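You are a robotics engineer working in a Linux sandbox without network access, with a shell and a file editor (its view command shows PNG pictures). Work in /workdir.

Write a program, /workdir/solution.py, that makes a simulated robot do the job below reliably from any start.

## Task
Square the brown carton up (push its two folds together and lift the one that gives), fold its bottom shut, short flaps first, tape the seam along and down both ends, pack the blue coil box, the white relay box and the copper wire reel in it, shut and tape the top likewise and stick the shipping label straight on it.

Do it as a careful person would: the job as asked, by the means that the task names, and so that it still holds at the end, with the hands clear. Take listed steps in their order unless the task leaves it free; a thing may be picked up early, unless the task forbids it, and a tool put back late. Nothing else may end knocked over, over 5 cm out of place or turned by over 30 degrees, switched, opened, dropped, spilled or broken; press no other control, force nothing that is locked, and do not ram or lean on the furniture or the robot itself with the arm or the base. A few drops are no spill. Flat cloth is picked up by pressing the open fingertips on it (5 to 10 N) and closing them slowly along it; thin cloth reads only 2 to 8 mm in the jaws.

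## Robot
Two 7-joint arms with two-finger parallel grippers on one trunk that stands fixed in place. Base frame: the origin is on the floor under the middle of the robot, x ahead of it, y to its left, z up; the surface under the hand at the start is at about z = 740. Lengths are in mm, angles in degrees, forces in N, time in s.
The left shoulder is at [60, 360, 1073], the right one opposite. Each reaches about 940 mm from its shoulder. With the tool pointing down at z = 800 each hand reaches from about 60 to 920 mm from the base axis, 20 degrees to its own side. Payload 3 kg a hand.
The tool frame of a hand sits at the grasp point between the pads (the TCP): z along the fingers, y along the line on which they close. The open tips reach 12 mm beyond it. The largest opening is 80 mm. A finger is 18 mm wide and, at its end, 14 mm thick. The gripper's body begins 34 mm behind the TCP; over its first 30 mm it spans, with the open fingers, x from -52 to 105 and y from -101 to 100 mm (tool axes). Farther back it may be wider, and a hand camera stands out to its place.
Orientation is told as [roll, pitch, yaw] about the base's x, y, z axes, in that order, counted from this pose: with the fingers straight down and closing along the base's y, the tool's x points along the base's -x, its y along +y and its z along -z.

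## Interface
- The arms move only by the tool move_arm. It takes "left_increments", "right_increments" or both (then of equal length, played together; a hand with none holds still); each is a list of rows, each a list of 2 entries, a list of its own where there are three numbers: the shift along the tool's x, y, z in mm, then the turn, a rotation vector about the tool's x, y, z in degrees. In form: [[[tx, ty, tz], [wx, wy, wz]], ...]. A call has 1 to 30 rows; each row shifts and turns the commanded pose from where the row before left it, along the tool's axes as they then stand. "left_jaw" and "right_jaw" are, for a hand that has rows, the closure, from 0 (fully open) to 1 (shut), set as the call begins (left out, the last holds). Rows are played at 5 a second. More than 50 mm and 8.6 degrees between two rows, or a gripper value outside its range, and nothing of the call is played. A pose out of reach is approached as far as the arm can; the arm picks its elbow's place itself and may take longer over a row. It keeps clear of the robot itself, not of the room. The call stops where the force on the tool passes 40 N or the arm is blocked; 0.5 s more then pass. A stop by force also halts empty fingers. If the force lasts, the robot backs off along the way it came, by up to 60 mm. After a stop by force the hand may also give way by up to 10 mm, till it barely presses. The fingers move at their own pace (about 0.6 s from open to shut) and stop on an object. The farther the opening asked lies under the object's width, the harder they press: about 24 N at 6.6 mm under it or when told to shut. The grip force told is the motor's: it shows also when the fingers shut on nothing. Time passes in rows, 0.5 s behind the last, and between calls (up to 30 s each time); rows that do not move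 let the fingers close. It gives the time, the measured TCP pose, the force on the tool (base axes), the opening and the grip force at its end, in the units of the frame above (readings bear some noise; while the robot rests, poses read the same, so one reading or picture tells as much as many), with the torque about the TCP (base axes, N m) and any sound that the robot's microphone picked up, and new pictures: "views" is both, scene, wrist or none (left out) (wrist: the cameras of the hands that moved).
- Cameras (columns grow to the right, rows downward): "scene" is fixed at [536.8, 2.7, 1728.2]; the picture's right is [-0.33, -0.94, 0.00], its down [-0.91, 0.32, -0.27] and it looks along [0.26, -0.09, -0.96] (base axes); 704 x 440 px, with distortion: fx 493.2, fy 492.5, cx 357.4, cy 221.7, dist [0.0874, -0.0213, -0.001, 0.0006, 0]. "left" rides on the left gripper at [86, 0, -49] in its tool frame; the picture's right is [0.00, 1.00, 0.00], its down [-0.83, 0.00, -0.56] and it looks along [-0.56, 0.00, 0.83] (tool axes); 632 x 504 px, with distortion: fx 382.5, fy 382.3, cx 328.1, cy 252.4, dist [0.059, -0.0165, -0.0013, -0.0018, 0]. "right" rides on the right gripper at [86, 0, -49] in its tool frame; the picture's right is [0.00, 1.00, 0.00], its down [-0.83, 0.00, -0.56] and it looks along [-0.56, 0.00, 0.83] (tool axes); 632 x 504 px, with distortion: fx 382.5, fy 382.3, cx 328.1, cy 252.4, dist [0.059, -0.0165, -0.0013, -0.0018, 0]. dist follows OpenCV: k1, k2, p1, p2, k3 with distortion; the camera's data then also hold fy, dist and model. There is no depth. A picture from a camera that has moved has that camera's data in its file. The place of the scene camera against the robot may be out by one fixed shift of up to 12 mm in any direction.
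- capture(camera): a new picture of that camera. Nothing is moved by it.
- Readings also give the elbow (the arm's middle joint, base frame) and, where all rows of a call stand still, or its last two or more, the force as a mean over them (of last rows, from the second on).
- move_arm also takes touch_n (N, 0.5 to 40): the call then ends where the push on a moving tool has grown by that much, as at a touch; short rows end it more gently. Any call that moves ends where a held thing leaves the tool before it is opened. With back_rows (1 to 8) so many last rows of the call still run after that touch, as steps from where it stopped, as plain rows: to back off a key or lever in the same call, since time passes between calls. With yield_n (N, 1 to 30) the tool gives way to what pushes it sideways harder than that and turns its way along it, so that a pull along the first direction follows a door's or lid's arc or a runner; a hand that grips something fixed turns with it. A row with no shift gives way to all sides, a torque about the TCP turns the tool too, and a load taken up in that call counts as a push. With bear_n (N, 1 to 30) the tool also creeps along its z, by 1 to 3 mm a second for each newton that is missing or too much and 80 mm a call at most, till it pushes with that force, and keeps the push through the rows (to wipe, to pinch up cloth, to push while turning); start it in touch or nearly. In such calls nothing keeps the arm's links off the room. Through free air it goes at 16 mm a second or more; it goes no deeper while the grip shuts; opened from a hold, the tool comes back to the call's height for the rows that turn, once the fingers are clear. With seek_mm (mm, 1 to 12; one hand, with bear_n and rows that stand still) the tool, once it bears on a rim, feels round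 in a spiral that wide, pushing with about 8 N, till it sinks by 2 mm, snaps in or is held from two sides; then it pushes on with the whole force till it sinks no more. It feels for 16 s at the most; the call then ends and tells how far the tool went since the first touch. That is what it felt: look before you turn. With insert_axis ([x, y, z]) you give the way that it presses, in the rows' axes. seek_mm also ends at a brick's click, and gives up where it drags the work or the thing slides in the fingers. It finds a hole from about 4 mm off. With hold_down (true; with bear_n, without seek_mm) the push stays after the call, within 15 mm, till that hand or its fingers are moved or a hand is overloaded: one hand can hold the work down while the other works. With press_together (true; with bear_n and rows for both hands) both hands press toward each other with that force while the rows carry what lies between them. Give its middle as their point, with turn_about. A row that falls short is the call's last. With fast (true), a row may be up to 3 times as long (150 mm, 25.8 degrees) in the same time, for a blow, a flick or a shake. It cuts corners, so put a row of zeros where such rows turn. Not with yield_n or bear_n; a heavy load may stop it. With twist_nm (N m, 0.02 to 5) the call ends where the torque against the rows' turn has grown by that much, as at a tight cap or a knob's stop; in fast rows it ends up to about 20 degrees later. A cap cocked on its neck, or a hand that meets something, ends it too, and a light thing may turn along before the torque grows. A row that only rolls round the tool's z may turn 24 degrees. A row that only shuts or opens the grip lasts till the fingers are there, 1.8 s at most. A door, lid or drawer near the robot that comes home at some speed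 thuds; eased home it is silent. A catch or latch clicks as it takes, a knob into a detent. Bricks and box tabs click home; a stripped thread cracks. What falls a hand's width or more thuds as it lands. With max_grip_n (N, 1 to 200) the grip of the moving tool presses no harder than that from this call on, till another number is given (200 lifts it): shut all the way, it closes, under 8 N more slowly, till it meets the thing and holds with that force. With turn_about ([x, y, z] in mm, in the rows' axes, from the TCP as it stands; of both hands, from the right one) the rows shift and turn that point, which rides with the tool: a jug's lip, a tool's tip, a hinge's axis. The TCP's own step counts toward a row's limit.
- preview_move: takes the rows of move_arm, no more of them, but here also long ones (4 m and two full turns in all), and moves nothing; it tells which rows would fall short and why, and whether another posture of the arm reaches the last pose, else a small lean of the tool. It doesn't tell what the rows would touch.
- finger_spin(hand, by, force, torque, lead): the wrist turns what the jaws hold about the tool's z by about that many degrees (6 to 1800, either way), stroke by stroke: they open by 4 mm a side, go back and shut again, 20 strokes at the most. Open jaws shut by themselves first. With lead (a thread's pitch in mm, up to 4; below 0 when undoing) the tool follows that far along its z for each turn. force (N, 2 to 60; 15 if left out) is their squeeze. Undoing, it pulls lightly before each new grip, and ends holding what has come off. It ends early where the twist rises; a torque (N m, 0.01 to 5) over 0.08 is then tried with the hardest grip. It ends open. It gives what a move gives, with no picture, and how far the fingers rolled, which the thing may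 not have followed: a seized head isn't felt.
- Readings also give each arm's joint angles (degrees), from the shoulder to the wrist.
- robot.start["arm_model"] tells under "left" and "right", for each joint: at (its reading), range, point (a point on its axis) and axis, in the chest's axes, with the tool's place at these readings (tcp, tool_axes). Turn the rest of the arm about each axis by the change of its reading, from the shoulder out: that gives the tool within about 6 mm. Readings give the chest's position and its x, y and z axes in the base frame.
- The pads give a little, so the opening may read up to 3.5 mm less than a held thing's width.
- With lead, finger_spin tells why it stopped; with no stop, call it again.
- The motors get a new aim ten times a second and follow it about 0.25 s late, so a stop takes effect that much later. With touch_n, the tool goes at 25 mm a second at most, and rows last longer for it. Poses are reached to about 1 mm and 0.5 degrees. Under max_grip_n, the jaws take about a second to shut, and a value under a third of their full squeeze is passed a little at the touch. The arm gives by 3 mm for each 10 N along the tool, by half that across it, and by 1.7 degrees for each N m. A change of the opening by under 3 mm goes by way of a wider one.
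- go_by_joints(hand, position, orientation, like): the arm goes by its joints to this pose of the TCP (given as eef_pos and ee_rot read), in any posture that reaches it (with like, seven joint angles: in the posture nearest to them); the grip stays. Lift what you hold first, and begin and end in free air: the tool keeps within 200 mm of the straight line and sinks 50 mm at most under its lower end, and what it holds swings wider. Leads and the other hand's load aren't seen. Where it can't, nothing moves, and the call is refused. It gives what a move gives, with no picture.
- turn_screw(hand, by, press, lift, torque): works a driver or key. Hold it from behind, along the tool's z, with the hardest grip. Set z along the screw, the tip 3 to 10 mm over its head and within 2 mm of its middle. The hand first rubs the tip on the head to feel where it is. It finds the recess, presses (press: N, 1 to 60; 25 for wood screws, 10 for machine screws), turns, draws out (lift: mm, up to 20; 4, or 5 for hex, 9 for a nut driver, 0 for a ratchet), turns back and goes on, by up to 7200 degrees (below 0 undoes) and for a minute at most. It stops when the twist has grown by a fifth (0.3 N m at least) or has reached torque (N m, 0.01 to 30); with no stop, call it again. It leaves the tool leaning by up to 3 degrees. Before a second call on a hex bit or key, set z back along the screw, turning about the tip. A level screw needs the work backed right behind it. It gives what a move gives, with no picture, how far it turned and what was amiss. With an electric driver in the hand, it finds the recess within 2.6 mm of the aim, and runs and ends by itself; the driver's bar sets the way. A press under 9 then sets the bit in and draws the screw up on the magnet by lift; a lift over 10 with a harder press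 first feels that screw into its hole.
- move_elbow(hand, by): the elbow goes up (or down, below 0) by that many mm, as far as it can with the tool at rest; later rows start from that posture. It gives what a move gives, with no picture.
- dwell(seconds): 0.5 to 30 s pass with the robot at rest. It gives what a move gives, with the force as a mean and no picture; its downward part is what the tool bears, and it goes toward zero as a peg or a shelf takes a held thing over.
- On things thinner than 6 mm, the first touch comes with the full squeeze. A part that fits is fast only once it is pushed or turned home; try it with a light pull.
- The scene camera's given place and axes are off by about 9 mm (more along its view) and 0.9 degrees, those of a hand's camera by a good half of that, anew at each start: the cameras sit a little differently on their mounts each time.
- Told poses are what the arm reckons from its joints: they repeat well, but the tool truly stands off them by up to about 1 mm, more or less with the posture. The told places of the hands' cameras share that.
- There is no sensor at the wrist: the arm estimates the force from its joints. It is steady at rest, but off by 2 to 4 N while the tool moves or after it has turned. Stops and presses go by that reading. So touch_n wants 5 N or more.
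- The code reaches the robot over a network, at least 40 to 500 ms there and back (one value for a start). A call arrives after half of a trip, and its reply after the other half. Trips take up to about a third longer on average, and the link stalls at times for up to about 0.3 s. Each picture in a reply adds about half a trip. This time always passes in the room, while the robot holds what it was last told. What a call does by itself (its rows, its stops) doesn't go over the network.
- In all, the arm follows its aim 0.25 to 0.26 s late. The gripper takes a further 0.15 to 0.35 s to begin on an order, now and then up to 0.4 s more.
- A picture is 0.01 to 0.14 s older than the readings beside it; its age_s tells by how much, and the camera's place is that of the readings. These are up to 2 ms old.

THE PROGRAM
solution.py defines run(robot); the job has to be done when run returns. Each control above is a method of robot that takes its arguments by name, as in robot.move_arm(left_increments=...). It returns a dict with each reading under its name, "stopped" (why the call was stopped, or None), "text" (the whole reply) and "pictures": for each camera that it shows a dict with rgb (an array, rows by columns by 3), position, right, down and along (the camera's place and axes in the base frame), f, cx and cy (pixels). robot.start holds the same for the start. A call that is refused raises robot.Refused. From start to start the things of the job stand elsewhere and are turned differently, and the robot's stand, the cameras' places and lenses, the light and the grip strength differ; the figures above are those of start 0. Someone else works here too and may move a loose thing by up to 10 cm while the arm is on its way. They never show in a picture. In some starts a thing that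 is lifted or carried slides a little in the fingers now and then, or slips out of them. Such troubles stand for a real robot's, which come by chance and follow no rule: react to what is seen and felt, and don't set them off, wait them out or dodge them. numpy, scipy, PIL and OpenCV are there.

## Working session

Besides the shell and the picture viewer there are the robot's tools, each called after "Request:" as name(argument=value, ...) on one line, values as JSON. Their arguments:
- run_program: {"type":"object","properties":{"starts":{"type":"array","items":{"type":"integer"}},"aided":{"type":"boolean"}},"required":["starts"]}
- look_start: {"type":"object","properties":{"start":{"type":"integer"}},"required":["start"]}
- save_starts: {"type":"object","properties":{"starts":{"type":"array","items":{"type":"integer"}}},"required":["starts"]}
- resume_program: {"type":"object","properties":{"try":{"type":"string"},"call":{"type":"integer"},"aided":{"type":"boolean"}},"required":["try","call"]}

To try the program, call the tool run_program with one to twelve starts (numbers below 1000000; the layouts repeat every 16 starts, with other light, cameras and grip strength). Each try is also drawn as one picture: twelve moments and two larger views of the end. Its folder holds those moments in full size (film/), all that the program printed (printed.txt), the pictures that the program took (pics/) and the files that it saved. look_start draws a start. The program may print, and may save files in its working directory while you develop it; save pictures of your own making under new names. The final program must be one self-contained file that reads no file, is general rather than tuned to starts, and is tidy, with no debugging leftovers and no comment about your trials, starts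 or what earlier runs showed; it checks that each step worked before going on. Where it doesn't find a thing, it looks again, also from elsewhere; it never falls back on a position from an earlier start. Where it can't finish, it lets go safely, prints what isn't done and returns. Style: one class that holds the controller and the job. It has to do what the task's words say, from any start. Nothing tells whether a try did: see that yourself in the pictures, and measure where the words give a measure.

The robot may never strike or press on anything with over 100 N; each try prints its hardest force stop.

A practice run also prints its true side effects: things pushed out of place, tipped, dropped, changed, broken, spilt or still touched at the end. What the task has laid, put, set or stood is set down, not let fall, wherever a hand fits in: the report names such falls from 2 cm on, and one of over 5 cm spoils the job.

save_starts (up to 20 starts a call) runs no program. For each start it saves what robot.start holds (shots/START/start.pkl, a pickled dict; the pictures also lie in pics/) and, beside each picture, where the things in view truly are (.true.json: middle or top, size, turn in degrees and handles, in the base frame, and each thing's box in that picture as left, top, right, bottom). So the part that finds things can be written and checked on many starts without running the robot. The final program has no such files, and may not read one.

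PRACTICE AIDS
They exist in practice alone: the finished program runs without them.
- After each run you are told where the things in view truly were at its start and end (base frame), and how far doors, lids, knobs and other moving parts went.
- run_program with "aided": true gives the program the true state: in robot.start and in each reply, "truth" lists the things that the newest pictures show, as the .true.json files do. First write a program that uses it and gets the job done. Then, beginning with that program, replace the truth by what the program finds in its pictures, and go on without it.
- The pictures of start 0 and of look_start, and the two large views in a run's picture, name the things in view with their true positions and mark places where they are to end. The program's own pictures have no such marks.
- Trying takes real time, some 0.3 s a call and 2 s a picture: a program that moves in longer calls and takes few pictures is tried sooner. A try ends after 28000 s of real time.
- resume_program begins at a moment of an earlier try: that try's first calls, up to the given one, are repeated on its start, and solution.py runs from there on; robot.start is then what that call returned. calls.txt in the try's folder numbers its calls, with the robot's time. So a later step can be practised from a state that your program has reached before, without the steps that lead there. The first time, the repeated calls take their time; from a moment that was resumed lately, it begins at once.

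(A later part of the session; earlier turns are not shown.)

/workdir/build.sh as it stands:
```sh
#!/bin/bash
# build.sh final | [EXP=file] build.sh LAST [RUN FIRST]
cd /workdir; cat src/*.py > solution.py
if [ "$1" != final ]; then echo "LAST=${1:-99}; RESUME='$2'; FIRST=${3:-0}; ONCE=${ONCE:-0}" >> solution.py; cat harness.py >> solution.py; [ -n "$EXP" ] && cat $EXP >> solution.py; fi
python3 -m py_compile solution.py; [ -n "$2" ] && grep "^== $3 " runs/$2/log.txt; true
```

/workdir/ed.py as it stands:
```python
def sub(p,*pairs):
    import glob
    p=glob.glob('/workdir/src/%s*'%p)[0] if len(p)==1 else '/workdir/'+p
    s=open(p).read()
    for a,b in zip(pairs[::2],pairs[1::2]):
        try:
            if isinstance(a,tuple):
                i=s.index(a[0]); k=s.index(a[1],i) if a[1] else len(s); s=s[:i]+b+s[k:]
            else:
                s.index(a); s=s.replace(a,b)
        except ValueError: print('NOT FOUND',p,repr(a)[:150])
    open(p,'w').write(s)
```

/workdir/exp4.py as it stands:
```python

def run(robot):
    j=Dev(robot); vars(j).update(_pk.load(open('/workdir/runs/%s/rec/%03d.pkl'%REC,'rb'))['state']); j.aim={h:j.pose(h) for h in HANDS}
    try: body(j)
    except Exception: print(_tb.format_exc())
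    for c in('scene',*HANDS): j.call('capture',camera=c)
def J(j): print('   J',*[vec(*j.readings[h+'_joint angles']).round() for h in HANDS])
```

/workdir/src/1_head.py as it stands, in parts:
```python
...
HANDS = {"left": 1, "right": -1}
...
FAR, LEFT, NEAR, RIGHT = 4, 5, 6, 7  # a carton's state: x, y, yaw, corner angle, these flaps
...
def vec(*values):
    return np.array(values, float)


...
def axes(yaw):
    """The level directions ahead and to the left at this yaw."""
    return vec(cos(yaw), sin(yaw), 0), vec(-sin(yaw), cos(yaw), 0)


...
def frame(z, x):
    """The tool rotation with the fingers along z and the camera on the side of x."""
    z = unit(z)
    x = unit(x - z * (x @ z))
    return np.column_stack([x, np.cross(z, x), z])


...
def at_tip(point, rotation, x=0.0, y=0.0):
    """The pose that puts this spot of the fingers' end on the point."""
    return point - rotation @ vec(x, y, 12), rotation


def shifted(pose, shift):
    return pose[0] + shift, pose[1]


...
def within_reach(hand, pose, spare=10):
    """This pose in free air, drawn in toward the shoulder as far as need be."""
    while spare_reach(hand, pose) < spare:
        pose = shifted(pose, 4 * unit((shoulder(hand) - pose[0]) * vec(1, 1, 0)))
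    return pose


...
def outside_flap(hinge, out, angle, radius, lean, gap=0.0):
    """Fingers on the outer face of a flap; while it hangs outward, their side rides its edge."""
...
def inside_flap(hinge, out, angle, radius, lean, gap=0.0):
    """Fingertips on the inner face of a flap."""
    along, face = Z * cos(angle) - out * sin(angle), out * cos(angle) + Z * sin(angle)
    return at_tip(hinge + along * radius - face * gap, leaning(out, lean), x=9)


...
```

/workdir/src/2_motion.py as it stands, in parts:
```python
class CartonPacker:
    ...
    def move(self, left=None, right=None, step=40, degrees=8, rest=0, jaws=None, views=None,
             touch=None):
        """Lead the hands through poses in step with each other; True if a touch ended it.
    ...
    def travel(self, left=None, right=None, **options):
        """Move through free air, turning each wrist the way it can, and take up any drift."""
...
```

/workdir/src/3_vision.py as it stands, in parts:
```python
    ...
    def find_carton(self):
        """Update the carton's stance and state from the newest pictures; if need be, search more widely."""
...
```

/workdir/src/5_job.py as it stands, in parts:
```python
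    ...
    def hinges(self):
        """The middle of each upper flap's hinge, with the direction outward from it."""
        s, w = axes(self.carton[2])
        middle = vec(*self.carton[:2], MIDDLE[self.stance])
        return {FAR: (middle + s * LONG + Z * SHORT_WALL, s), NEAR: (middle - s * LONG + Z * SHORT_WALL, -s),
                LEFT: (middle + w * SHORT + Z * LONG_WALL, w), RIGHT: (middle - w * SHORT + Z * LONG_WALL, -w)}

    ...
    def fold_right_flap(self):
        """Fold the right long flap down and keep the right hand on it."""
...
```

View /workdir/pics/a.png

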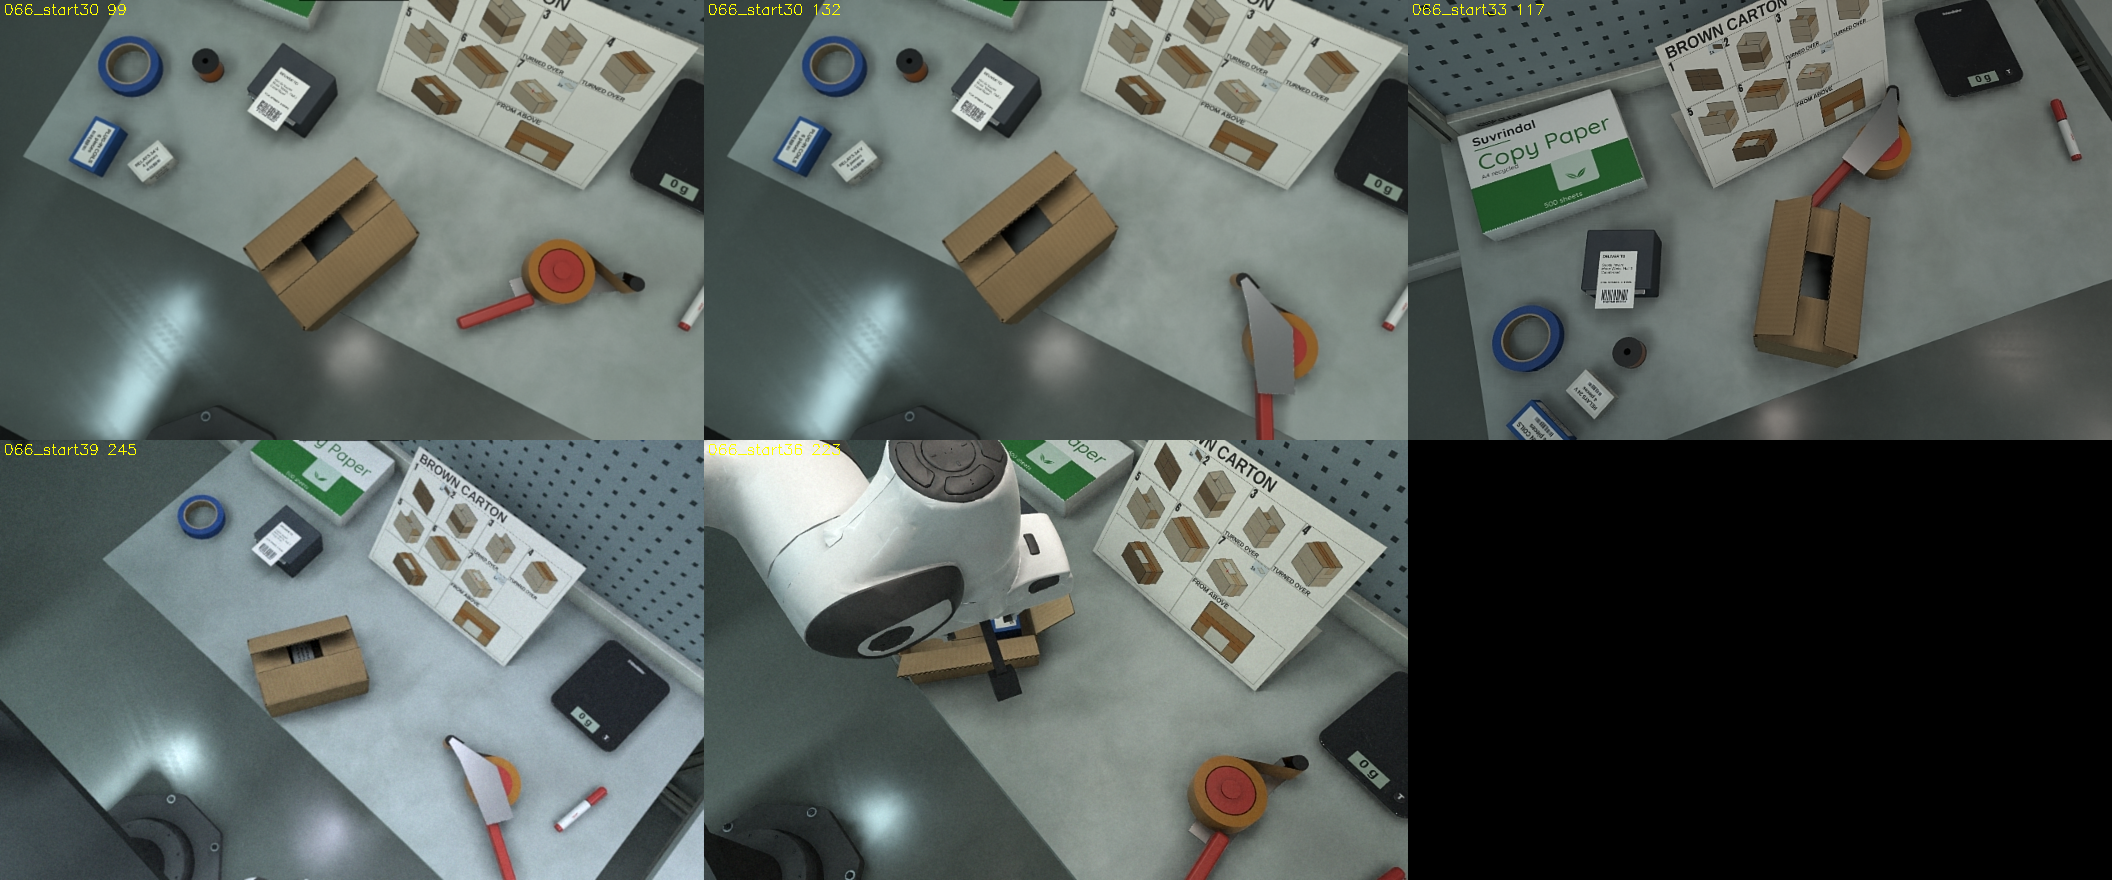

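```bash
cd /workdir; for f in runs/0[5-6]*_start*/log.txt; do grep -B2 -E "^ ?[0-9]+ .*left the tool" $f | grep -E "^ ?[0-9]+ " | awk -v r=$(basename $(dirname $f)) '{print r, $0}' | cut -c1-150 | sed 's/STOP.*in row/row/' ; done | uniq | tail -70
```

```text
051_start4  19  77.0 make_room>arrange>shift_good>pick r[ 739 -108  771] e1.1 F[0 0 2] w67.1  
051_start4  20  79.0 make_room>arrange>shift_good>pick>grip r[ 739 -108  772] e1.3 F[0 0 1] w44.9  
051_start4  21  81.1 make_room>arrange>shift_good>set_down>rise r[ 739 -107  871] e1.0 F[-1  0  1] w0.0 T-0.08 el1215   row 3 (right h
058_start2  10  49.8 make_room>arrange>shift_good>set_down>rise l[679  28 874] e0.7 F[-3  0 -3] w42.9  
058_start2  11  50.9 make_room>arrange>shift_good>set_down l[675  59 874] e227.5 F[ 0 -1  1] w0.0   row 3 (left hand): the held thing 
058_start2 204 565.1 pack>pick l[776 145 775] e0.9 F[ 0 -1  1] w71.6  
058_start2 205 567.0 pack>pick>grip l[776 145 775] e1.0 F[ 0 -2  0] w49.6  
058_start2 206 569.6 pack>rise l[777 144 941] e0.6 F[1 1 1] w0.0 thud  row 5 (left hand): the held thing left the tool; the commanded 
059_start1 201 570.0 pack>pick>grip>grip l[672 274 774] e0.6 F[-1  0  0] w44.9  
059_start1 202 572.2 pack>rise l[672 274 942] e0.6 F[ 1 -1 -1] w0.0   row 5 (left hand): the held thing left the tool; the commanded p
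059_start1 235 648.0 pack>pick>grip>grip l[698 192 774] e1.0 F[1 0 1] w49.5  
059_start1 236 649.9 pack>rise l[698 193 940] e0.8 F[ 1  2 -3] w49.5  
059_start1 237 652.9 pack l[684  84 941] e273.2 F[ 0  0 -2] w0.0 thud  row 11 (left hand): the held thing left the tool; the commanded
059_start11 239 619.0 pack>pick>grip>grip l[676 348 774] e1.1 F[-1 -1  0] w49.6  
059_start11 240 621.2 pack>rise l[676 349 941] e0.9 F[-1 -2 -2] w0.0   row 5 (left hand): the held thing left the tool; the commanded 
059_start12 123 337.5 seal>roll_tape r[ 445  -46 1139] e3.1 F[-1  1 -8] w21.8 T0.07 el1381  
059_start12 124 340.0 seal>roll_tape l[ 607   81 1101] e0.5 F[-3  4  4] w39.8  
059_start12 125 346.8 seal>put_gun_back r[ 783 -446 1037] e58.2 F[-1  1 -3] w0.0 thud  row 30 (right hand): the held thing left the to
060_start20  19  81.1 make_room>arrange>shift>pick r[ 740 -109  770] e0.4 F[-2  0 -1] w67.0  
060_start20  20  83.0 make_room>arrange>shift>pick>grip r[ 740 -109  770] e0.4 F[-2  0 -2] w44.7  
060_start20  21  85.1 make_room>arrange>shift>set_down>rise r[ 740 -109  871] e0.3 F[ 0  1 -2] w0.0   row 3 (right hand): the held thi
060_start20 210 591.7 pack>pick>grip l[692 170 773] e1.1 F[0 0 1] w44.5  
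060_start20 211 593.5 pack>rise l[692 170 942] e0.8 F[ 0  1 -1] w44.5  
060_start20 212 595.6 pack l[692  90 941] e209.8 F[0 0 0] w0.0 thud  row 8 (left hand): the held thing left the tool; the commanded po
060_start22 256 739.8 seal>roll_tape r[ 429  -26 1064] e2.3 F[ 0  1 -3] w22.1 T0.30 el1394  
060_start22 257 742.3 seal>roll_tape l[ 607   82 1102] e1.1 F[-3 -4  1] w40.1  
060_start22 259 749.9 seal>put_gun_back r[ 748 -520 1016] e93.4 F[1 0 2] w0.0   row 3 (right hand): the held thing left the tool; the 
060_start24 257 727.4 let_go>rise l[ 604  -83 1001] e1.5 F[-3 -3  0] w44.0  
060_start24 258 729.4 let_go>put_gun_back r[ 738 -207 1111] e413.0 F[ 2 -4  3] w0.0   row 7 (right hand): the held thing left the tool
060_start25 188 560.9 pack>pick>grip l[757 210 774] e1.5 F[0 1 0] w49.3  
060_start25 189 562.7 pack>rise l[757 212 939] e1.4 F[-1  0 -3] w49.3  
060_start25 190 566.8 pack l[706  26 941] e222.0 F[ 1  1 -2] w0.0 thud  row 17 (left hand): the held thing left the tool; the commande
066_start30  89 269.4 seal>take_gun>pick>grip r[ 765 -547  769] e0.8 F[-1 -1 -1] w22.1  
066_start30  90 272.1 seal>take_gun>rise r[ 765 -547  970] e0.5 F[ 0  0 -4] w22.1 T0.16 el1263  
066_start30  91 275.0 seal>take_gun r[ 766 -431 1041] e275.4 F[ 0  0 -1] w0.0 thud PIC row 12 (right hand): the held thing left the to
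066_start30 122 345.1 seal>take_gun>pick>grip r[ 767 -548  769] e0.6 F[ 0  1 -1] w21.9  
066_start30 123 347.1 seal>take_gun>rise r[ 766 -548  970] e0.3 F[ 0  1 -4] w22.1 T-0.05 el1267  
066_start30 124 349.8 seal>take_gun r[ 769 -448 1029] e304.8 F[-1  0  0] w0.0  PIC row 10 (right hand): the held thing left the tool; 
066_start33 107 308.1 seal>take_gun>pick>grip r[ 729 -592  769] e1.0 F[-1  1  0] w21.9  
066_start33 108 310.1 seal>take_gun>rise r[ 729 -593  969] e1.0 F[ 0  0 -4] w21.9 T0.03 el1288  
066_start33 109 313.9 seal>take_gun r[ 753 -417 1074] e226.8 F[1 2 0] w0.0 thud PIC row 16 (right hand): the held thing left the tool;
066_start36 214 593.6 pack>pick>grip l[710 148 773] e1.0 F[0 0 1] w44.8  
066_start36 215 595.3 pack>rise l[709 148 942] e1.6 F[0 0 0] w45.2  
066_start36 216 596.5 pack l[709 140 942] e255.6 F[0 1 3] w0.0 thud  row 3 (left hand): the held thing left the tool; the commanded po
066_start39 235 656.9 seal>take_gun>pick>grip r[ 735 -562  769] e1.0 F[-1  1  1] w22.0  
066_start39 236 658.7 seal>take_gun>rise r[ 735 -562  970] e0.8 F[ 0  0 -2] w0.0 T-0.18 el1291 thud 
066_start39 237 659.5 seal>take_gun r[ 735 -562  971] e362.5 F[ 0  0 -2] w0.0  PIC row 1 (right hand): the held thing left the tool; t
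```

```bash
cd /workdir; cat src/3_vision.py
```

```text
    # ------------------------------------------------------------ pictures

    def develop(self, camera, shot):
        """An undistorted picture as warmth, redness and brightness against the table's grey."""
        lens = np.array([[shot["f"], 0, shot["cx"]], [0, shot.get("fy", shot["f"]), shot["cy"]],
                         [0, 0, 1]])
        height, width = np.shape(shot["rgb"])[:2]
        maps = cv2.initUndistortRectifyMap(lens, vec(*shot.get("dist", [0] * 5)), None, lens,
                                           (width, height), cv2.CV_32FC1)
        rgb = cv2.remap(np.float32(shot["rgb"]), *maps, cv2.INTER_LINEAR)
        red, green, blue = cv2.split(np.log(cv2.GaussianBlur(rgb, (0, 0), 0.6) + 10))
        seen = np.uint8((maps[0] > 2) & (maps[0] < width - 3) & (maps[1] > 2) & (maps[1] < height - 3))
        picture = SimpleNamespace(
            camera=camera, lens=lens, seen=seen, eye=vec(*shot["position"]),
            axes=np.array([shot["right"], shot["down"], shot["along"]], float),
            colours=cv2.merge([red - blue, red - green, green]))
        self.hide_robot(picture)
        if camera not in self.grey:
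            bench = block((600, 900), (-450, 300), (TABLE,), 10)
            colours, visible = self.sample(picture, bench[None])
            colours = colours[visible & (abs(colours[..., 0] + 0.05) < 0.25)]
            self.grey[camera] = np.median(colours[colours[:, 2] > np.percentile(colours[:, 2], 25)], axis=0)
        picture.colours -= self.grey[camera]
        return picture

    def hide_robot(self, picture):
        """Mark what the robot's own hands and arms cover as unseen."""
        ball = np.array([unit(vec(*v)) for v in product((-1, 0, 1), repeat=3) if any(v)])
        for hand in HANDS:
            position, rotation = self.pose(hand)
            parts = [position + part @ rotation.T for part in hand_parts(self.opening(hand))]
            if hand == picture.camera:
                parts = parts[:4]
            else:
                joints = [position - 120 * rotation[:, 2], position - 220 * rotation[:, 2],
                          vec(*self.readings[hand + "_elbow"])]
                parts += [np.vstack([a + radius * ball, b + radius * ball])
                          for a, b, radius in zip(joints, joints[1:], (60, 105))]
            for part in parts:
                pixels, depth = self.project(picture, part)
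                if (depth > 15).sum() > 2:
                    hull = cv2.convexHull(np.int32(pixels[depth > 15]))
                    cv2.fillConvexPoly(picture.seen, hull, 0)
                    cv2.polylines(picture.seen, [hull], True, 0, 30 if hand == picture.camera else 10)

    def camera_pose(self, picture, mount=None):
        """The camera's place and axes, with the error of its mount taken out."""
        mount = self.mounts[picture.camera] if mount is None else mount
        return (picture.eye + mount[:3] @ picture.axes,
                cv2.Rodrigues(np.radians(mount[3:]))[0] @ picture.axes)

    def project(self, picture, points, mount=None):
        eye, view = self.camera_pose(picture, mount)
        rays = (points - eye) @ (picture.lens @ view).T
        return rays[..., :2] / np.maximum(rays[..., 2:], 1), rays[..., 2]

    def sample(self, picture, points, blur=0.0):
        """The colours at a grid of points, and whether each of them is in sight."""
        pixels = np.float32(self.project(picture, points)[0])
        colours = cv2.GaussianBlur(picture.colours, (0, 0), blur) if blur > 0.6 else picture.colours
        return (cv2.remap(colours, pixels, None, cv2.INTER_LINEAR),
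                cv2.remap(picture.seen, pixels, None, cv2.INTER_NEAREST) > 0)

    def top_view(self, picture, middle, half, cell):
        """The picture on a level grid round a point: its tones, and which cells are seen."""
        scale = picture.lens[0, 0] / np.linalg.norm(middle - picture.eye)
        colours, seen = self.sample(picture, level_grid(middle, half, cell), 0.45 * cell * scale)
        warmth, redness, brightness = cv2.split(colours)
        plain = ramp(abs(warmth), 0.4, 0.2)
        brightness -= np.clip(np.percentile(np.append(brightness[seen & (plain > 0.9)], 0), 62), -0.6, 0.3)

        def kernel(size):
            return cv2.getStructuringElement(cv2.MORPH_ELLIPSE, (int(size / cell) | 1,) * 2)

        blank = cv2.morphologyEx(brightness, cv2.MORPH_CLOSE, kernel(16))
        raised = blank - cv2.morphologyEx(blank, cv2.MORPH_OPEN, kernel(56))
        dark = plain * ramp(brightness, -0.3, -0.55)
        light = plain * ramp(blank, -0.45, -0.2)
        tones = {"card": ramp(warmth, 0.15, 0.4), "red": ramp(redness, 0.55, 0.8),
                 "blue": ramp(warmth, -0.2, -0.5), "dark": dark, "light": light,
                 "white": light * ramp(raised, 0.02, 0.12), "any": np.ones_like(dark),
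                 "table": plain * ramp(blank, -0.7, -0.45) * ramp(raised, 0.2, 0.06),
                 "print": plain * ramp(cv2.blur(blank - brightness, (5, 5)), 0.03, 0.12)}
        tones.update({"not " + name: 1 - tone for name, tone in tones.items()})
        return tones, np.float32(seen)

    def search(self, zones, margin, middle, span, yaws, pictures, cell, taken=()):
        """The place near the middle where a painted shape best fits the pictures, and its score.

        `zones(place)` gives the shape as a list of (tone, convex parts). It can't stand
        within the obstacles that are `taken`.
        """
        corners = np.vstack([part for _, parts in zones(vec(*middle, 0)) for part in parts])
        level = vec(*middle, np.median(corners[:, 2]))
        radius = int((np.linalg.norm(corners - level, axis=1).max() * 1.15 + 14) / cell)
        shifts = np.int32(np.broadcast_to(span, 2) / cell)
        views = [self.top_view(picture, level, shifts + radius, cell) for picture in pictures]
        free = distances(level_grid(vec(*middle, TABLE), shifts, cell), taken) > 12
        best = (-1.0, None)
        for yaw in yaws:
            shape = zones(vec(*middle, yaw))
            names = [margin] + [tone for tone, _ in shape]
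            match, sight = np.zeros((2, len(names), *(2 * shifts + 1)), np.float32)
            for picture, (tones, seen) in zip(pictures, views):
                eye = self.camera_pose(picture)[0]
                canvas = np.zeros((2 * radius + 1,) * 2, np.uint8)
                for index, (_, parts) in enumerate(shape, 2):
                    for part in parts:
                        flat = eye + (part - eye) * (eye[2] - level[2]) / (eye[2] - part[:, 2:])
                        hull = np.int32(((flat - level)[:, 1::-1] / cell + radius) * 16)
                        cv2.fillConvexPoly(canvas, cv2.convexHull(hull), index, shift=4)
                distance = cv2.distanceTransform(np.uint8(canvas == 0), cv2.DIST_L2, 3)
                canvas[(distance > 0) & (distance * cell < 14)] = 1
                for index, name in enumerate(names):
                    zone = np.float32(canvas == index + 1)
                    zone /= max(zone.sum(), 1)
                    match[index] += cv2.matchTemplate(tones[name] * seen, zone, cv2.TM_CCORR)
                    sight[index] += cv2.matchTemplate(seen, zone, cv2.TM_CCORR)
            score = np.prod((match + 0.01) / (sight + 0.03), axis=0) * (sight.min(axis=0) > 0.45) * free
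            peak = np.unravel_index(score.argmax(), score.shape)
            if score[peak] > best[0]:
                best = (float(score[peak]), vec(*(middle + (peak - shifts) * cell), yaw))
        return best

    def edges(self, picture, parts, feature, leeway):
        """Where the picture shows the outline of these convex parts, within a leeway in mm.

        Returns the number of outline points in sight and, for those found, how they mix
        two of the parts' corners, their pixels and their normals.
        """
        corners = np.vstack(list(parts))
        pixels, depth = self.project(picture, corners)
        if depth.min() < 15:
            return 0, None
        outline, pairs, first = np.zeros_like(picture.seen), [], 0
        for part in parts:
            own = np.float32(pixels[first:first + len(part)])
            hull = cv2.convexHull(own, returnPoints=False)[:, 0]
            cv2.fillConvexPoly(outline, np.int32(own[hull] * 16), 1, shift=4)
            pairs += zip(hull + first, np.roll(hull, -1) + first)
            first += len(part)
        pairs = np.array(pairs)
        sides = pixels[pairs[:, 1]] - pixels[pairs[:, 0]]
        lengths = np.linalg.norm(sides, axis=1)
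        counts = np.clip(lengths / 6 + 0.8, 0, 80).astype(int)
        if not counts.any():
            return 0, None
        share = np.concatenate([(np.arange(n) + 0.5) / n for n in counts if n])[:, None]
        pairs, along = np.repeat(pairs, counts, 0), np.repeat(sides / (lengths[:, None] + 1e-9), counts, 0)
        normals = along[:, ::-1] * (1, -1)
        spots, depth = self.project(picture, corners[pairs[:, 0]] * (1 - share) + corners[pairs[:, 1]] * share)
        width = max(2.0, leeway * picture.lens[0, 0] / np.median(depth))
        offsets = np.arange(-int(width) - 3, int(width) + 3.1, 0.5)
        lines = np.float32(spots[:, None] + normals[:, None] * offsets[:, None])
        beyond = cv2.remap(outline, lines, None, cv2.INTER_NEAREST)[:, (offsets > 2) & (offsets < 6)]
        usable = cv2.remap(picture.seen, lines, None, cv2.INTER_NEAREST).all(axis=1) & ~beyond.any(axis=1)
        weights, low, high, least = FEATURES[feature]
        profile = sum(cv2.remap(picture.colours, np.float32(lines + k * along[:, None]), None,
                                cv2.INTER_LINEAR) for k in (-1.5, 0, 1.5)) @ vec(*weights) / 3
        profile = cv2.GaussianBlur(np.clip(profile, low, high), (7, 1), 1.5)
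        fall, offsets = profile[:, :-6] - profile[:, 6:], offsets[3:-3]
        peak = (fall * np.exp(-0.5 * (offsets / width) ** 2))[:, 3:-3].argmax(axis=1) + 3
        window = peak[:, None] + np.arange(-3, 4)
        near = np.take_along_axis(fall, window, axis=1)
        found = usable & (near[:, 3] > least)
        near = np.maximum(near - near[:, 3:4] / 2, 0) + 1e-9
        spots = spots + normals * ((near * offsets[window]).sum(axis=1) / near.sum(axis=1))[:, None]
        return usable.sum(), (pairs[found], share[found], spots[found], normals[found])

    def misfit(self, picture, parts, found, mount=None):
        """How many pixels the parts' outline lies off the edges found."""
        pairs, share, spots, normals = found
        corners = np.vstack(list(parts))
        points = corners[pairs[:, 0]] * (1 - share) + corners[pairs[:, 1]] * share
        return ((self.project(picture, points, mount)[0] - spots) * normals).sum(axis=1)

    def refine(self, model, feature, guess, spread, pictures, leeways=(6, 3)):
        """Fit a model's outline to the pictures.

        Returns its parameters, the share of its outline that fits, and the edges found.
        """
        state, share, finds = guess, 0.0, []
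        for leeway in leeways:
            looks = [(picture, *self.edges(picture, model(state), feature, leeway)) for picture in pictures]
            finds = [(picture, found) for picture, _, found in looks if found and len(found[0])]
            if not finds:
                return guess, 0.0, []

            def residuals(state):
                parts = model(state)
                return np.concatenate([self.misfit(picture, parts, found) for picture, found in finds])

            state = solve(residuals, state, guess, spread, 0.5 + leeway / 5)
            share = (abs(residuals(state)) < 2.5).sum() / (sum(count for _, count, _ in looks) + 5)
        return state, share, finds

    # ------------------------------------------------------------ finding things

    def spot(self, name, pictures, near=None, span=125):
        """A thing's place and the edges that show it, near a place or anywhere; else None."""
        thing = THINGS[name]

        def zones(place):
            return [(tone, [placed(area, place)]) for tone, area in thing.zones]

        def model(place):
            return [placed(part, place) for part in thing.parts]

        def closer_look(place):
            yaws = place[2] + (np.arange(-8, 9, 2) if thing.period > 1 else np.zeros(1))
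            score, place = self.search(zones, thing.round, place[:2], 12, yaws, pictures, 1.5)
            spread = vec(10, 10, 6 if thing.period > 1 else 0.01)
            place, share, finds = self.refine(model, thing.feature, place, spread, pictures, (4, 2))
            place = vec(*place[:2], wrap(place[2], 0, thing.period))
            return SimpleNamespace(place=place, model=model, finds=finds, score=score,
                                   share=share * (score > (0.2 if near is None else 0.12)))

        yaws = np.arange(0, thing.period, 10)
        if near is None:
            taken = self.solids(*(other for other in self.places if other != name))
            if self.stance == "upright":
                taken.append(prism(carton_plates(self.carton, self.stance)[:4].reshape(-1, 3)))
            score, place = self.search(zones, thing.round, vec(760, -120), (220, 660), yaws, pictures, 3.0, taken)
        else:
            score, place = self.search(zones, thing.round, near[:2], span, yaws + near[2], pictures, 3.0)
        if score < 0.1:
            return None
        sight = closer_look(place)
        if near is not None and sight.share < 0.8:
            sight = max(sight, closer_look(near), key=lambda sight: sight.share)
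        return sight if sight.share > 0.4 else None

    def spot_carton(self, pictures, stance, guess, span=125, swing=15):
        """The carton's state in this stance, near a guess, and the edges that show it."""
        def model(state):
            return carton_plates(state, stance)

        def zones(place):
            return [("card", model(vec(*place, *guess[3:])))]

        yaws = guess[2] + np.arange(-swing, swing + 1, 5)
        score, place = self.search(zones, "not card", guess[:2], span, yaws, pictures, 5.0)
        state = vec(*place, *guess[3:])
        if stance == "lying":
            spread = vec(15, 15, 5, 8, 0.1, 0.1, 0.1, 0.1)
            state = self.scan(stance, state, [3], range(2, 136, 7), pictures)
        else:
            spread = vec(15, 15, 5, 3, 10, 10, 10, 10)
            state[:4] = self.refine(model, "card", state, spread, pictures, (10,))[0][:4]
            state = self.scan(stance, state, (FAR, LEFT, NEAR, RIGHT), range(-75, 91, 15), pictures)
        state, share, finds = self.refine(model, "card", state, spread, pictures, (14, 7, 4))
        return SimpleNamespace(stance=stance, place=state, model=model, finds=finds, score=score, share=share)

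    def scan(self, stance, state, indices, angles, pictures):
        """Set each of these angles of the carton so that it best covers the card in sight."""
        cards = [cv2.resize((ramp(picture.colours[..., 0], 0.15, 0.4) - 0.5) * picture.seen, None,
                            fx=1 / 3, fy=1 / 3, interpolation=cv2.INTER_AREA) for picture in pictures]

        def cover(index, angle):
            trial = state.copy()
            trial[index] = angle
            plates, total = carton_plates(trial, stance), 0.0
            for picture, card in zip(pictures, cards):
                pixels, depth = self.project(picture, plates)
                if depth.min() > 15:
                    outline = np.zeros(card.shape, np.uint8)
                    for plate_pixels in np.int32((pixels - 1) / 3 * 16):
                        cv2.fillConvexPoly(outline, cv2.convexHull(plate_pixels), 1, shift=4)
                    total += card[outline > 0].sum() * (3 * depth.mean() / picture.lens[0, 0]) ** 2
            return total - 14 * abs(angle - state[index])

        state = state.copy()
        for index in indices:
            state[index] = max([state[index], *angles], key=lambda angle: cover(index, angle))
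        return state

    def find_carton(self):
        """Update the carton's stance and state from the newest pictures; if need be, search more widely."""
        sight = self.spot_carton(list(self.pictures.values()), self.stance, self.carton)
        if sight.share < 0.7:
            for camera in ("scene", *HANDS):
                if camera not in self.pictures:
                    self.call("capture", camera=camera)
            shapes = ([(angle, 0, 0, 0, 0) for angle in (2, 25, 50, 78)] if self.stance == "lying" else
                      [(90, short, long, short, long) for short, long in
                       ((0, 0), (0, -60), (-60, -60), (65, -60), (65, 40), (90, 90))])
            guesses = [(self.stance, vec(*self.carton[:3], *shape)) for shape in (self.carton[3:], *shapes)]
            for stance, guess in filter(None, [self.before_turn, *guesses]):
                other = self.spot_carton(list(self.pictures.values()), stance, guess, 200, 35)
                sight = max(sight, other, key=lambda sight: sight.share)
                if sight.share > 0.7:
                    break
        if sight.share < 0.55:
            raise RuntimeError(f"the carton isn't seen {self.stance}")
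        self.stance, self.carton, self.before_turn = sight.stance, sight.place, None
        return self.carton

    def view_carton(self):
        """Look at the carton from both sides and from above, with both hands off it."""
        self.travel(self.lookout("left"), self.lookout("right"), views="both")
        self.unwind(*HANDS)
        if not self.pictures:
            self.travel(self.lookout("left"), self.lookout("right"), views="both")
        return self.find_carton()

    def carton_now(self):
        """The carton's state from the newest pictures if all cameras have just seen it, or a new view."""
        at_lookout = all(np.linalg.norm(self.aim[hand][0] - self.lookout(hand)[0]) < 10 for hand in HANDS)
        return self.find_carton() if at_lookout and len(self.pictures) == 3 else self.view_carton()

    def gun_seat(self):
        """How the gun has shifted and drooped in the right jaws, from that hand's newest picture."""
        position, rotation = self.pose("right")

        def model(state):
            spin = turn(Y, state[3]) @ turn(Z, state[4])
            return [position + (part @ spin.T + state[:3]) @ rotation.T for part in HELD_GUN]

        fits = [self.refine(model, "card", vec(along, 0, 0, 3, 0), vec(10, 1, 10, 6, 3),
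                            [self.pictures["right"]], (9, 5, 2)) for along in (0, -9, -18)]
        (along, _, deeper, droop, _), share, _ = max(fits, key=lambda fit: fit[1] - abs(fit[0][0]) / 100)
        if share < 0.45 or abs(along) > 9 or abs(deeper) > 8 or abs(droop) > 8:
            raise RuntimeError("the gun doesn't sit well in the jaws")
        return deeper * Z, turn(Y, droop)

    def tape_cover(self, start, along, length, normal):
        """The share of a line on the carton that the newest pictures show under tape."""
        across = np.arange(-60, 61, 4)
        grid = (start + np.arange(0, length, 4)[:, None, None] * along
                + across[:, None] * axes(self.carton[2])[1])
        taped, shown = np.zeros((2, len(grid)), bool)
        for picture in self.pictures.values():
            colours, seen = self.sample(picture, grid)
            bare, middle = seen & (abs(across) > 42), abs(across) < 5
            if bare.any() and unit(picture.eye - grid.mean(axis=(0, 1))) @ normal > 0.2:
                tape = seen & (colours[..., 0] > np.median(colours[bare, 0]) + 0.15)
                taped |= tape[:, middle].all(axis=1)
                shown |= seen[:, middle].all(axis=1)
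        return taped.sum() / max(shown.sum(), 0.6 * len(grid))

    def contents(self):
        """How many square mm of the open carton's floor the hands' cameras see covered."""
        grid = placed(block((-104, 104), (-68, 68), (35,), 4), self.carton_now())
        samples = [self.sample(self.pictures[hand], grid[None]) for hand in HANDS]
        return 16 * np.mean([(seen & (colours[..., 0] < 0.2)).sum() for colours, seen in samples])

    def find(self, name):
        """Find a thing anywhere on the table: from above, then from several sides."""
        hands = [hand for hand in HANDS if hand not in self.held and self.aim[hand][0][2] > 950]
        if "scene" not in self.pictures or any(abs(self.aim[hand][0][1]) < 500 for hand in hands):
            self.park(*hands)
        sight = self.spot(name, [self.pictures["scene"]])
        for hand, y, heading in (("left", 200, 0), ("right", -480, 0), ("right", -200, 0),
                                 ("left", 320, -60), ("right", -560, 50)):
            if sight is None and hand in hands:
                self.travel(**{hand: (vec(560, y, 1060), leaning(-axes(heading)[0], 0))}, views="wrist")
                sight = self.spot(name, [self.pictures[hand]])
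                self.park(hand)
        if sight is None:
            raise RuntimeError(f"the {name} isn't seen")
        self.places[name] = sight.place

    def survey(self):
        """Find everything, and calibrate all cameras on what they see in common."""
        self.park(*HANDS)
        scene = self.pictures["scene"]
        flat = vec(720, -150, 0, 2, 0, 0, 0, 0)
        self.carton = self.spot_carton([scene], "lying", flat, 300, 45).place
        if self.spot_carton([scene], "lying", self.carton, 30, 5).share < 0.5:
            raise RuntimeError("the flat carton isn't seen")
        self.carton[3] = flat[3]
        for name in (LABEL, GUN, *GOODS):
            self.find(name)
        pictures = [scene]
        middle = np.clip(self.carton[1] - 75, -330, -130)
        for left, right in (((560, middle + 340, 0), (560, middle, 0)),
                            ((660, middle + 330, -75), (690, middle - 190, 75)),
                            ((560, middle + 480, -30), (620, middle + 100, -40))):
            self.travel(*[(vec(x, y, 1000), leaning(-axes(heading)[0], 0))
                          for x, y, heading in (left, right)], views="wrist")
            pictures += self.pictures.values()
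        self.calibrate(pictures)
        self.map_table(pictures)

    def calibrate(self, pictures):
        """Solve for the errors of the camera mounts together with the places of all things."""
        for span in (45, 9):
            names, sights = ["carton", *THINGS], []
            for picture, (index, name) in product(pictures, enumerate(names)):
                sight = (self.spot(name, [picture], self.places[name], span) if index
                         else self.spot_carton([picture], "lying", self.carton, span, 0))
                if sight and sight.finds and sight.share > 0.5:
                    start = self.places[name] if index else self.carton
                    period = THINGS[name].period if index else 360
                    flip = wrap(start[2], sight.place[2], period) - start[2]
                    sights.append((picture, index, sight, vec(*start[:2], start[2] + flip, *start[3:])))
            cameras = list(self.mounts)

            def residuals(x):
                mounts, shifts = dict(zip(cameras, x[:18].reshape(3, 6))), x[18:].reshape(-1, 3)
                return np.concatenate([
                    self.misfit(picture, sight.model(start + np.pad(shifts[index], (0, len(start) - 3))),
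                                sight.finds[0][1], mounts[picture.camera])
                    for picture, index, sight, start in sights])

            spread = np.concatenate([[8, 8, 10, .6, .6, .6], [3, 3, 4, .35, .35, .35] * 2,
                                     *[[50, 50, 1e-3 if name == REEL else 10] for name in names]])
            x = np.concatenate([*self.mounts.values(), np.zeros(3 * len(names))])
            for noise in (20, 3, 0.8):
                x = solve(residuals, x, 0 * x, spread, noise)
            self.mounts = dict(zip(cameras, x[:18].reshape(3, 6)))
            self.carton[:3] += x[18:21]
            for name, shift in zip(THINGS, x[21:].reshape(-1, 3)):
                self.places[name] = self.places[name] + shift

    def map_table(self, pictures):
        """Find the table's near and left edges, and what stands on it besides the job's things."""
        grid = level_grid(vec(740, -100, TABLE), (70, 190), 4.0)
        samples = [self.sample(picture, grid) for picture in pictures]
        brightness = np.array([np.where(seen, colours[..., 2], np.nan) for colours, seen in samples])

        def edge(strips):
            step = ramp(strips[..., 2:] - strips[..., :-2], 0.05, 0.2)
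            return (np.nansum(step, axis=(0, 1)) / (np.isfinite(step).sum(axis=(0, 1)) + 40)).argmax() + 1

        near = edge(brightness[:, :55, 80:290].transpose(0, 2, 1))
        left = -1 - edge(brightness[:, near:, :260:-1])
        self.table = grid[near, 0, :2], grid[-1, left, :2]
        scene, (colours, seen) = pictures[0], samples[0]
        known = np.zeros_like(scene.seen)
        for part in (*carton_plates(self.carton, "lying"),
                     *(placed(solid, self.places[name]) for name in THINGS for solid in THINGS[name].solids)):
            cv2.fillConvexPoly(known, cv2.convexHull(np.int32(self.project(scene, part)[0])), 1)
        known = cv2.remap(known, np.float32(self.project(scene, grid)[0]), None, cv2.INTER_NEAREST)
        odd = (seen & (cv2.dilate(known, np.ones((7, 7))) == 0)
               & ((abs(colours[..., 0]) > 0.35) | (colours[..., 2] < -0.75)))
        count, regions = cv2.connectedComponents(
            cv2.morphologyEx(np.uint8(odd[near + 2:, :left - 1]), cv2.MORPH_OPEN, np.ones((3, 3))))
        self.clutter = [prism(grid[near + 2:, :left - 1][regions == k] + 35 * Z) for k in range(1, count)]
```

```bash
cd /workdir; ./show.py 066_start16 -a 58-112 | cut -c1-200 | grep -v "view_l\|let_go"
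```

```text
--- 066_start16
 58 164.2 square_up>overfold l[621 15 757] e1.5 F[-3 -2 -2] w56.4 r[623 -218 902] e8.7 F[-4 -1 17] w52.2
 59 166.8 square_up>overfold l[620 194 1003] e1.4 F[-4 -2 -3] w56.4
 60 172.4 square_up>overfold r[622 -140 863] e2.9 F[-2 -1 6] w50.4
 61 175.6 square_up>overfold r[622 -276 899] e3.6 F[-2 1 7] w50.5
 62 176.8 square_up>overfold r[622 -304 997] e0.6 F[-2 3 -1] w50.5
 lying srl [622 -151 1 78 0 0 0 0] sc0.90 sh0.92 err [0.1 0.9 -0.3] bbf=0 btf=0 fbf=0 ftf=0 lbf=0 ltf=0 lw=77 rbf=0 rtf=0
== 3 stand it up call 65 t 182.3 cpu 32
 lying srl [622 -151 1 78 0 0 0 0] sc0.91 sh0.92 err [0.1 0.9 -0.3] bbf=0 btf=0 fbf=0 ftf=0 lbf=0 ltf=0 lw=77 rbf=0 rtf=0
 66 186.9 stand_up>tumble l[604 -29 857] e1.1 F[-4 -1 -2] w44.5 LIM7=-207 r[607 -323 857] e1.7 F[-6 1 -1] w44.5 LIM7=-208
 67 187.9 stand_up>tumble l[605 -41 858] e1.3 F[-4 -2 -1] w44.5 LIM7=-205 r[606 -311 857] e1.2 F[-5 2 -2] w44.5 LIM7=-208
 68 189.7 stand_up>tumble l[605 -44 858] e8.0 F[-5 10 5] w44.1 r[606 -305 859] e6.8 F[-2 -6 2] w44.8 LIM7=-208
 69 195.9 stand_up>tumble l[700 -13 895] e4.1 F[-2 5 -3] w44.5 r[698 -269 894] e6.2 F[-8 -5 1] w44.5
 70 197.3 stand_up>tumble l[700 -12 882] e4.6 F[-2 5 -2] w44.5 r[698 -269 882] e5.5 F[-8 -4 2] w44.5
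 71 198.5 stand_up>tumble l[699 6 883] e1.0 F[-3 -3 -2] w44.5 r[698 -287 882] e1.6 F[-6 2 1] w44.5
 72 200.0 stand_up>tumble l[698 33 1012] e0.9 F[-3 -3 -1] w44.5 r[698 -314 1012] e0.9 F[-7 2 0] w44.5
 bottom up srl [658 -140 -91 91 -1 1 3 0] sc0.85 sh0.96 err [0.6 -0.5 0.5 -0.6] bbf=0 btf=0 fbf=0 ftf=0 lbf=0 ltf=0 lw=90 rbf=0 rtf=0
== 4 shut and tape the bottom call 76 t 208.4 cpu 33
 bottom up srl [658 -140 -91 91 -1 1 3 -1] sc0.87 sh0.96 err [0.6 -0.5 0.5 -0.6] bbf=0 btf=0 fbf=0 ftf=0 lbf=0 ltf=0 lw=90 rbf=0 rtf=0
 bottom up srl [658 -140 -91 91 -1 1 3 -1] sc0.87 sh0.96 err [0.6 -0.5 0.5 -0.6] bbf=0 btf=0 fbf=0 ftf=0 lbf=0 ltf=0 lw=90 rbf=0 rtf=0
 bottom up srl [658 -140 -91 91 -1 1 3 -1] sc0.87 sh0.96 err [0.6 -0.5 0.5 -0.6] bbf=0 btf=0 fbf=0 ftf=0 lbf=0 ltf=0 lw=90 rbf=0 rtf=0
 77 215.6 open_out>align r[582 -139 976] e1.0 F[4 -2 2] w56.4 LIM7=114
 78 218.0 align>grip r[582 -139 976] e1.0 F[3 -1 2] w3.0 LIM7=114
 79 221.6 open_out>align r[645 -189 976] e1.3 F[0 1 0] w3.0
 80 223.4 align>grip r[645 -189 976] e1.3 F[0 1 0] w40.1
 81 224.7 open_out>align r[644 -189 1069] e0.8 F[1 1 0] w40.1
 bottom up srl [695 -129 -28 78 0 3 1 -3] sc0.81 sh0.96 err [0.6 1 0.5 -0.1] bbf=0 btf=0 fbf=0 ftf=0 lbf=0 ltf=0 lw=78 rbf=0
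 bottom up srl [695 -129 -28 78 0 3 1 -3] sc0.87 sh0.96 err [0.6 1 0.5 -0.1] bbf=0 btf=0 fbf=0 ftf=0 lbf=0 ltf=0 lw=78 rbf=0
 83 231.7 open_out>splay l[722 -80 989] e1.1 F[-4 -2 -3] w56.4 r[670 -178 990] e1.9 F[-4 3 -2] w56.0
 84 235.1 open_out>splay l[755 -19 919] e4.4 F[-1 0 4] w56.4 r[638 -238 918] e3.5 F[-5 0 3] w56.0
 85 238.3 open_out>splay l[740 7 1064] e0.5 F[-4 -3 -3] w56.4 r[629 -254 1065] e1.0 F[-4 3 0] w56.0
 bottom up srl [695 -129 -29 80 1 -54 1 -54] sc0.87 sh0.95 err [0.3 -0.2 0.5 -0.6] bbf=-54 btf=0 fbf=-54 ftf=0 lbf=0 ltf=0 lw=80 rbf=0
 87 244.7 shut>fold_short_flaps l[566 -59 978] e1.0 F[-2 0 -1] w56.4 r[813 -192 984] e0.8 F[-4 6 -2] w56.0
 88 249.5 shut>fold_short_flaps l[631 -94 908] e3.7 F[1 -2 3] w56.4 r[758 -162 907] e2.8 F[-9 7 1] w56.0
 89 252.5 shut>fold_short_flaps l[624 -90 1050] e0.5 F[-2 -1 -1] w56.4 r[774 -172 1031] e1.3 F[-6 6 -1] w56.0
 90 255.6 shut>fold_short_flaps r[608 -321 1102] e0.7 F[-3 5 0] w56.0 PIC
 bottom up sr [702 -133 -28 90 64 -52 67 -54] sc0.82 sh0.96 err [-0.3 0.2 0.5 0.1] bbf=-54 btf=0 fbf=-54 ftf=0 lbf=66 ltf=0 lw=89 rbf=63
 91 259.3 seal>shut l[719 -97 980] e1.0 F[-5 -2 -3] w80.0
 92 261.1 seal>shut l[719 -97 913] e4.0 F[-5 -1 2] w80.0
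 93 263.1 shut>fold_right_flap r[640 -291 950] e0.8 F[-5 1 1] w40.1
 95 272.2 shut>fold_right_flap r[708 -169 953] e22.9 F[-7 -1 9] w40.1 STOP stopped in row 14 (right hand): the force on the tool passed its limit at 41 N (the readings are fro
 95 272.2 shut>fold_right_flap r[708 -169 953] e22.9 F[-7 -1 9] w40.1 STOP stopped in row 14 (right hand): the force on the tool passed its limit at 41 N (the readings are fro
FAILED shut and tape the bottom stopped in row 14 (right hand): the force on the tool passed its limit at 41 N (the readings are from after the stop); the commanded pose is now the measured one
 bottom up srl [726 -94 -28 88 71 -53 83 11] sc0.63 sh0.92 err [0.6 -0.4 0.5 -0] bbf=-54 btf=1 fbf=11 ftf=0 lbf=83 ltf=0 lw=88 rbf=69
 bottom up srl [727 -94 -28 88 71 -53 89 11] sc0.89 sh0.91 err [0.6 -0.3 0.5 -0] bbf=-54 btf=1 fbf=11 ftf=0 lbf=83 ltf=0 lw=88 rbf=69
 bottom up srl [727 -94 -28 88 71 -53 89 11] sc0.89 sh0.91 err [0.6 -0.3 0.5 -0] bbf=-54 btf=1 fbf=11 ftf=0 lbf=83 ltf=0 lw=88 rbf=69
102 282.4 open_out>align r[695 -152 975] e0.8 F[1 2 0] w56.0
103 284.4 align>grip r[695 -152 974] e0.9 F[2 1 0] w3.0
104 286.0 open_out>align r[648 -178 975] e0.9 F[2 1 1] w3.0
105 288.1 align>grip r[649 -178 975] e0.5 F[2 1 -1] w40.1
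106 289.2 open_out>align r[653 -169 1066] e1.0 F[3 3 -1] w40.1
 bottom up srl [680 -120 -28 88 68 -53 83 10] sc0.89 sh0.94 err [-0.2 0.4 0.5 -0.2] bbf=-53 btf=1 fbf=10 ftf=0 lbf=83 ltf=0 lw=88 rbf=67
 bottom up srl [680 -120 -28 88 68 -53 85 10] sc0.89 sh0.94 err [-0.2 0.4 0.5 -0.2] bbf=-53 btf=1 fbf=10 ftf=0 lbf=83 ltf=0 lw=88 rbf=67
108 296.2 open_out>splay l[702 -78 986] e0.8 F[-4 -2 -3] w56.0 r[657 -162 986] e0.4 F[-3 2 0] w56.0
110 301.7 open_out>splay l[738 -11 942] e27.3 F[-5 -2 -2] w56.0 r[625 -229 960] e44.9 F[-1 4 6] w56.0 STOP stopped in row 10 (right hand): the force on the tool passed its limit at 40 N (the readings 
110 301.7 open_out>splay l[738 -11 942] e27.3 F[-5 -2 -2] w56.0 r[625 -229 960] e44.9 F[-1 4 6] w56.0 STOP stopped in row 10 (right hand): the force on the tool passed its limit at 40 N (the readings 
FAILED shut and tape the bottom stopped in row 10 (right hand): the force on the tool passed its limit at 40 N (the readings are from after the stop); the commanded pose is now the measured one
```

```bash
cd /workdir; cat > /tmp/e.py <<'E'
from ed import sub
sub('5', ('    def fold_right_flap(self):','        self.carton[[NEAR, FAR, RIGHT]] = 90'), '''    def fold_right_flap(self, hold=None):
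        """Fold the right long flap down and keep the right hand on it.

        The left hand, if it holds the short flaps down, rises to let the flap's edge pass under it.
        """
        hinge, out = self.hinges()[RIGHT]
        first = min(self.carton[RIGHT], 80)
        angles = (*np.arange(first, 88, 11), 92, 96)

        def at(angle, gap=0.0):
            return outside_flap(hinge + 20 * axes(self.carton[2])[0], out, angle, 58 if angle < 50 else 50, 42, gap)

        self.travel(right=[shifted(at(first, 24), 70 * Z), at(first, 24)], jaws={"right": 40})
        self.move(hold and [shifted(hold, np.interp(angle, [15, 45], [-20, 0]) * Z) for angle in angles],
                  [at(angle, -2 * (angle < 50)) for angle in angles], step=12, rest=2)
''',
'''            self.fold_right_flap()
            self.move(left=[shifted(hold, 15''','''            self.fold_right_flap(hold)
            self.move(left=[shifted(hold, 15''',
('            start = min(40, max(0, state[left_flap]','            self.travel(**{hand: [within_reach(hand, pose) for pose in path] for hand, path in retreat'),
'''            flaps = dict(zip(HANDS, (left_flap, right_flap)))
            first = {hand: np.clip(state[flap], -60, 40) for hand, flap in flaps.items()}

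            def at(hand, angle, radius=58, gap=0):
                lean = np.interp(angle, [-60, 0], leans[flaps[hand]])
                return inside_flap(*hinges[flaps[hand]], angle, radius, lean, gap)

            self.travel(*([at(hand, 0, 135, 12 + max(first[hand], 0)), at(hand, first[hand], 58, 12)]
                          for hand in HANDS), jaws={"left": 56, "right": 56})
            bends = np.linspace(0, max(first.values()) + 105, 12)
            self.move(*([at(hand, max(first[hand] - bend, -105)) for bend in bends] for hand in HANDS),
                      step=15, rest=2)
            retreat = (-70, 65, 5), (-40, 75, 10), (-25, 140, 10), (-40, 150, 30)
''',
'''            self.travel(**{hand: [within_reach(hand, pose) for pose in path] for hand, path in retreat.items()},
                        step=20)''','''            self.travel(*([within_reach(hand, at(hand, *way)) for way in retreat] for hand in HANDS), step=20)''')
E
./py /tmp/e.py; sed -n 272,300p src/5_job.py
cat exp4.py > /tmp/x.py; cat >> /tmp/x.py <<'E'
REC=('066_start16',90)
def body(j):
    j.carton=vec(702,-133,-28,90,64,-52,67,-54)
    s, w = axes(j.carton[2])
    hold = at_tip(j.hinges()[LEFT][0] - 35 * w, frame(0.1 * s - 0.05 * w - Z, w))
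    j.fold_right_flap(hold)
    j.move(left=[shifted(hold, 15 * Z), shifted(hold, 70 * Z + 20 * w),shifted(hold, 100 * Z + 60 * w - 60 * s)], views="both")
    j.find_carton()
E
EXP=/tmp/x.py ./build.sh 10
```

```text
    def splay(self, left_flap, right_flap):
        """Bend two opposite flaps outward till they stay out of the way."""
        leans = {LEFT: (5, 20), RIGHT: (5, 20), NEAR: (5, 20), FAR: (0, 8)}
        for _ in range(3):
            state = self.carton_now()
            if max(state[left_flap], state[right_flap]) < -45:
                return
            hinges = self.hinges()
            flaps = dict(zip(HANDS, (left_flap, right_flap)))
            first = {hand: np.clip(state[flap], -60, 40) for hand, flap in flaps.items()}

            def at(hand, angle, radius=58, gap=0):
                lean = np.interp(angle, [-60, 0], leans[flaps[hand]])
                return inside_flap(*hinges[flaps[hand]], angle, radius, lean, gap)

            self.travel(*([at(hand, 0, 135, 12 + max(first[hand], 0)), at(hand, first[hand], 58, 12)]
                          for hand in HANDS), jaws={"left": 56, "right": 56})
            bends = np.linspace(0, max(first.values()) + 105, 12)
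            self.move(*([at(hand, max(first[hand] - bend, -105)) for bend in bends] for hand in HANDS),
                      step=15, rest=2)
            retreat = (-70, 65, 5), (-40, 75, 10), (-25, 140, 10), (-40, 150, 30)
            self.travel(*([within_reach(hand, at(hand, *way)) for way in retreat] for hand in HANDS), step=20)
            self.carton[[left_flap, right_flap]] = -60
        raise RuntimeError("the flaps don't stay spread")

    def open_out(self):
        self.align()
        self.splay(LEFT, RIGHT)
        if self.stance == "upright":
```

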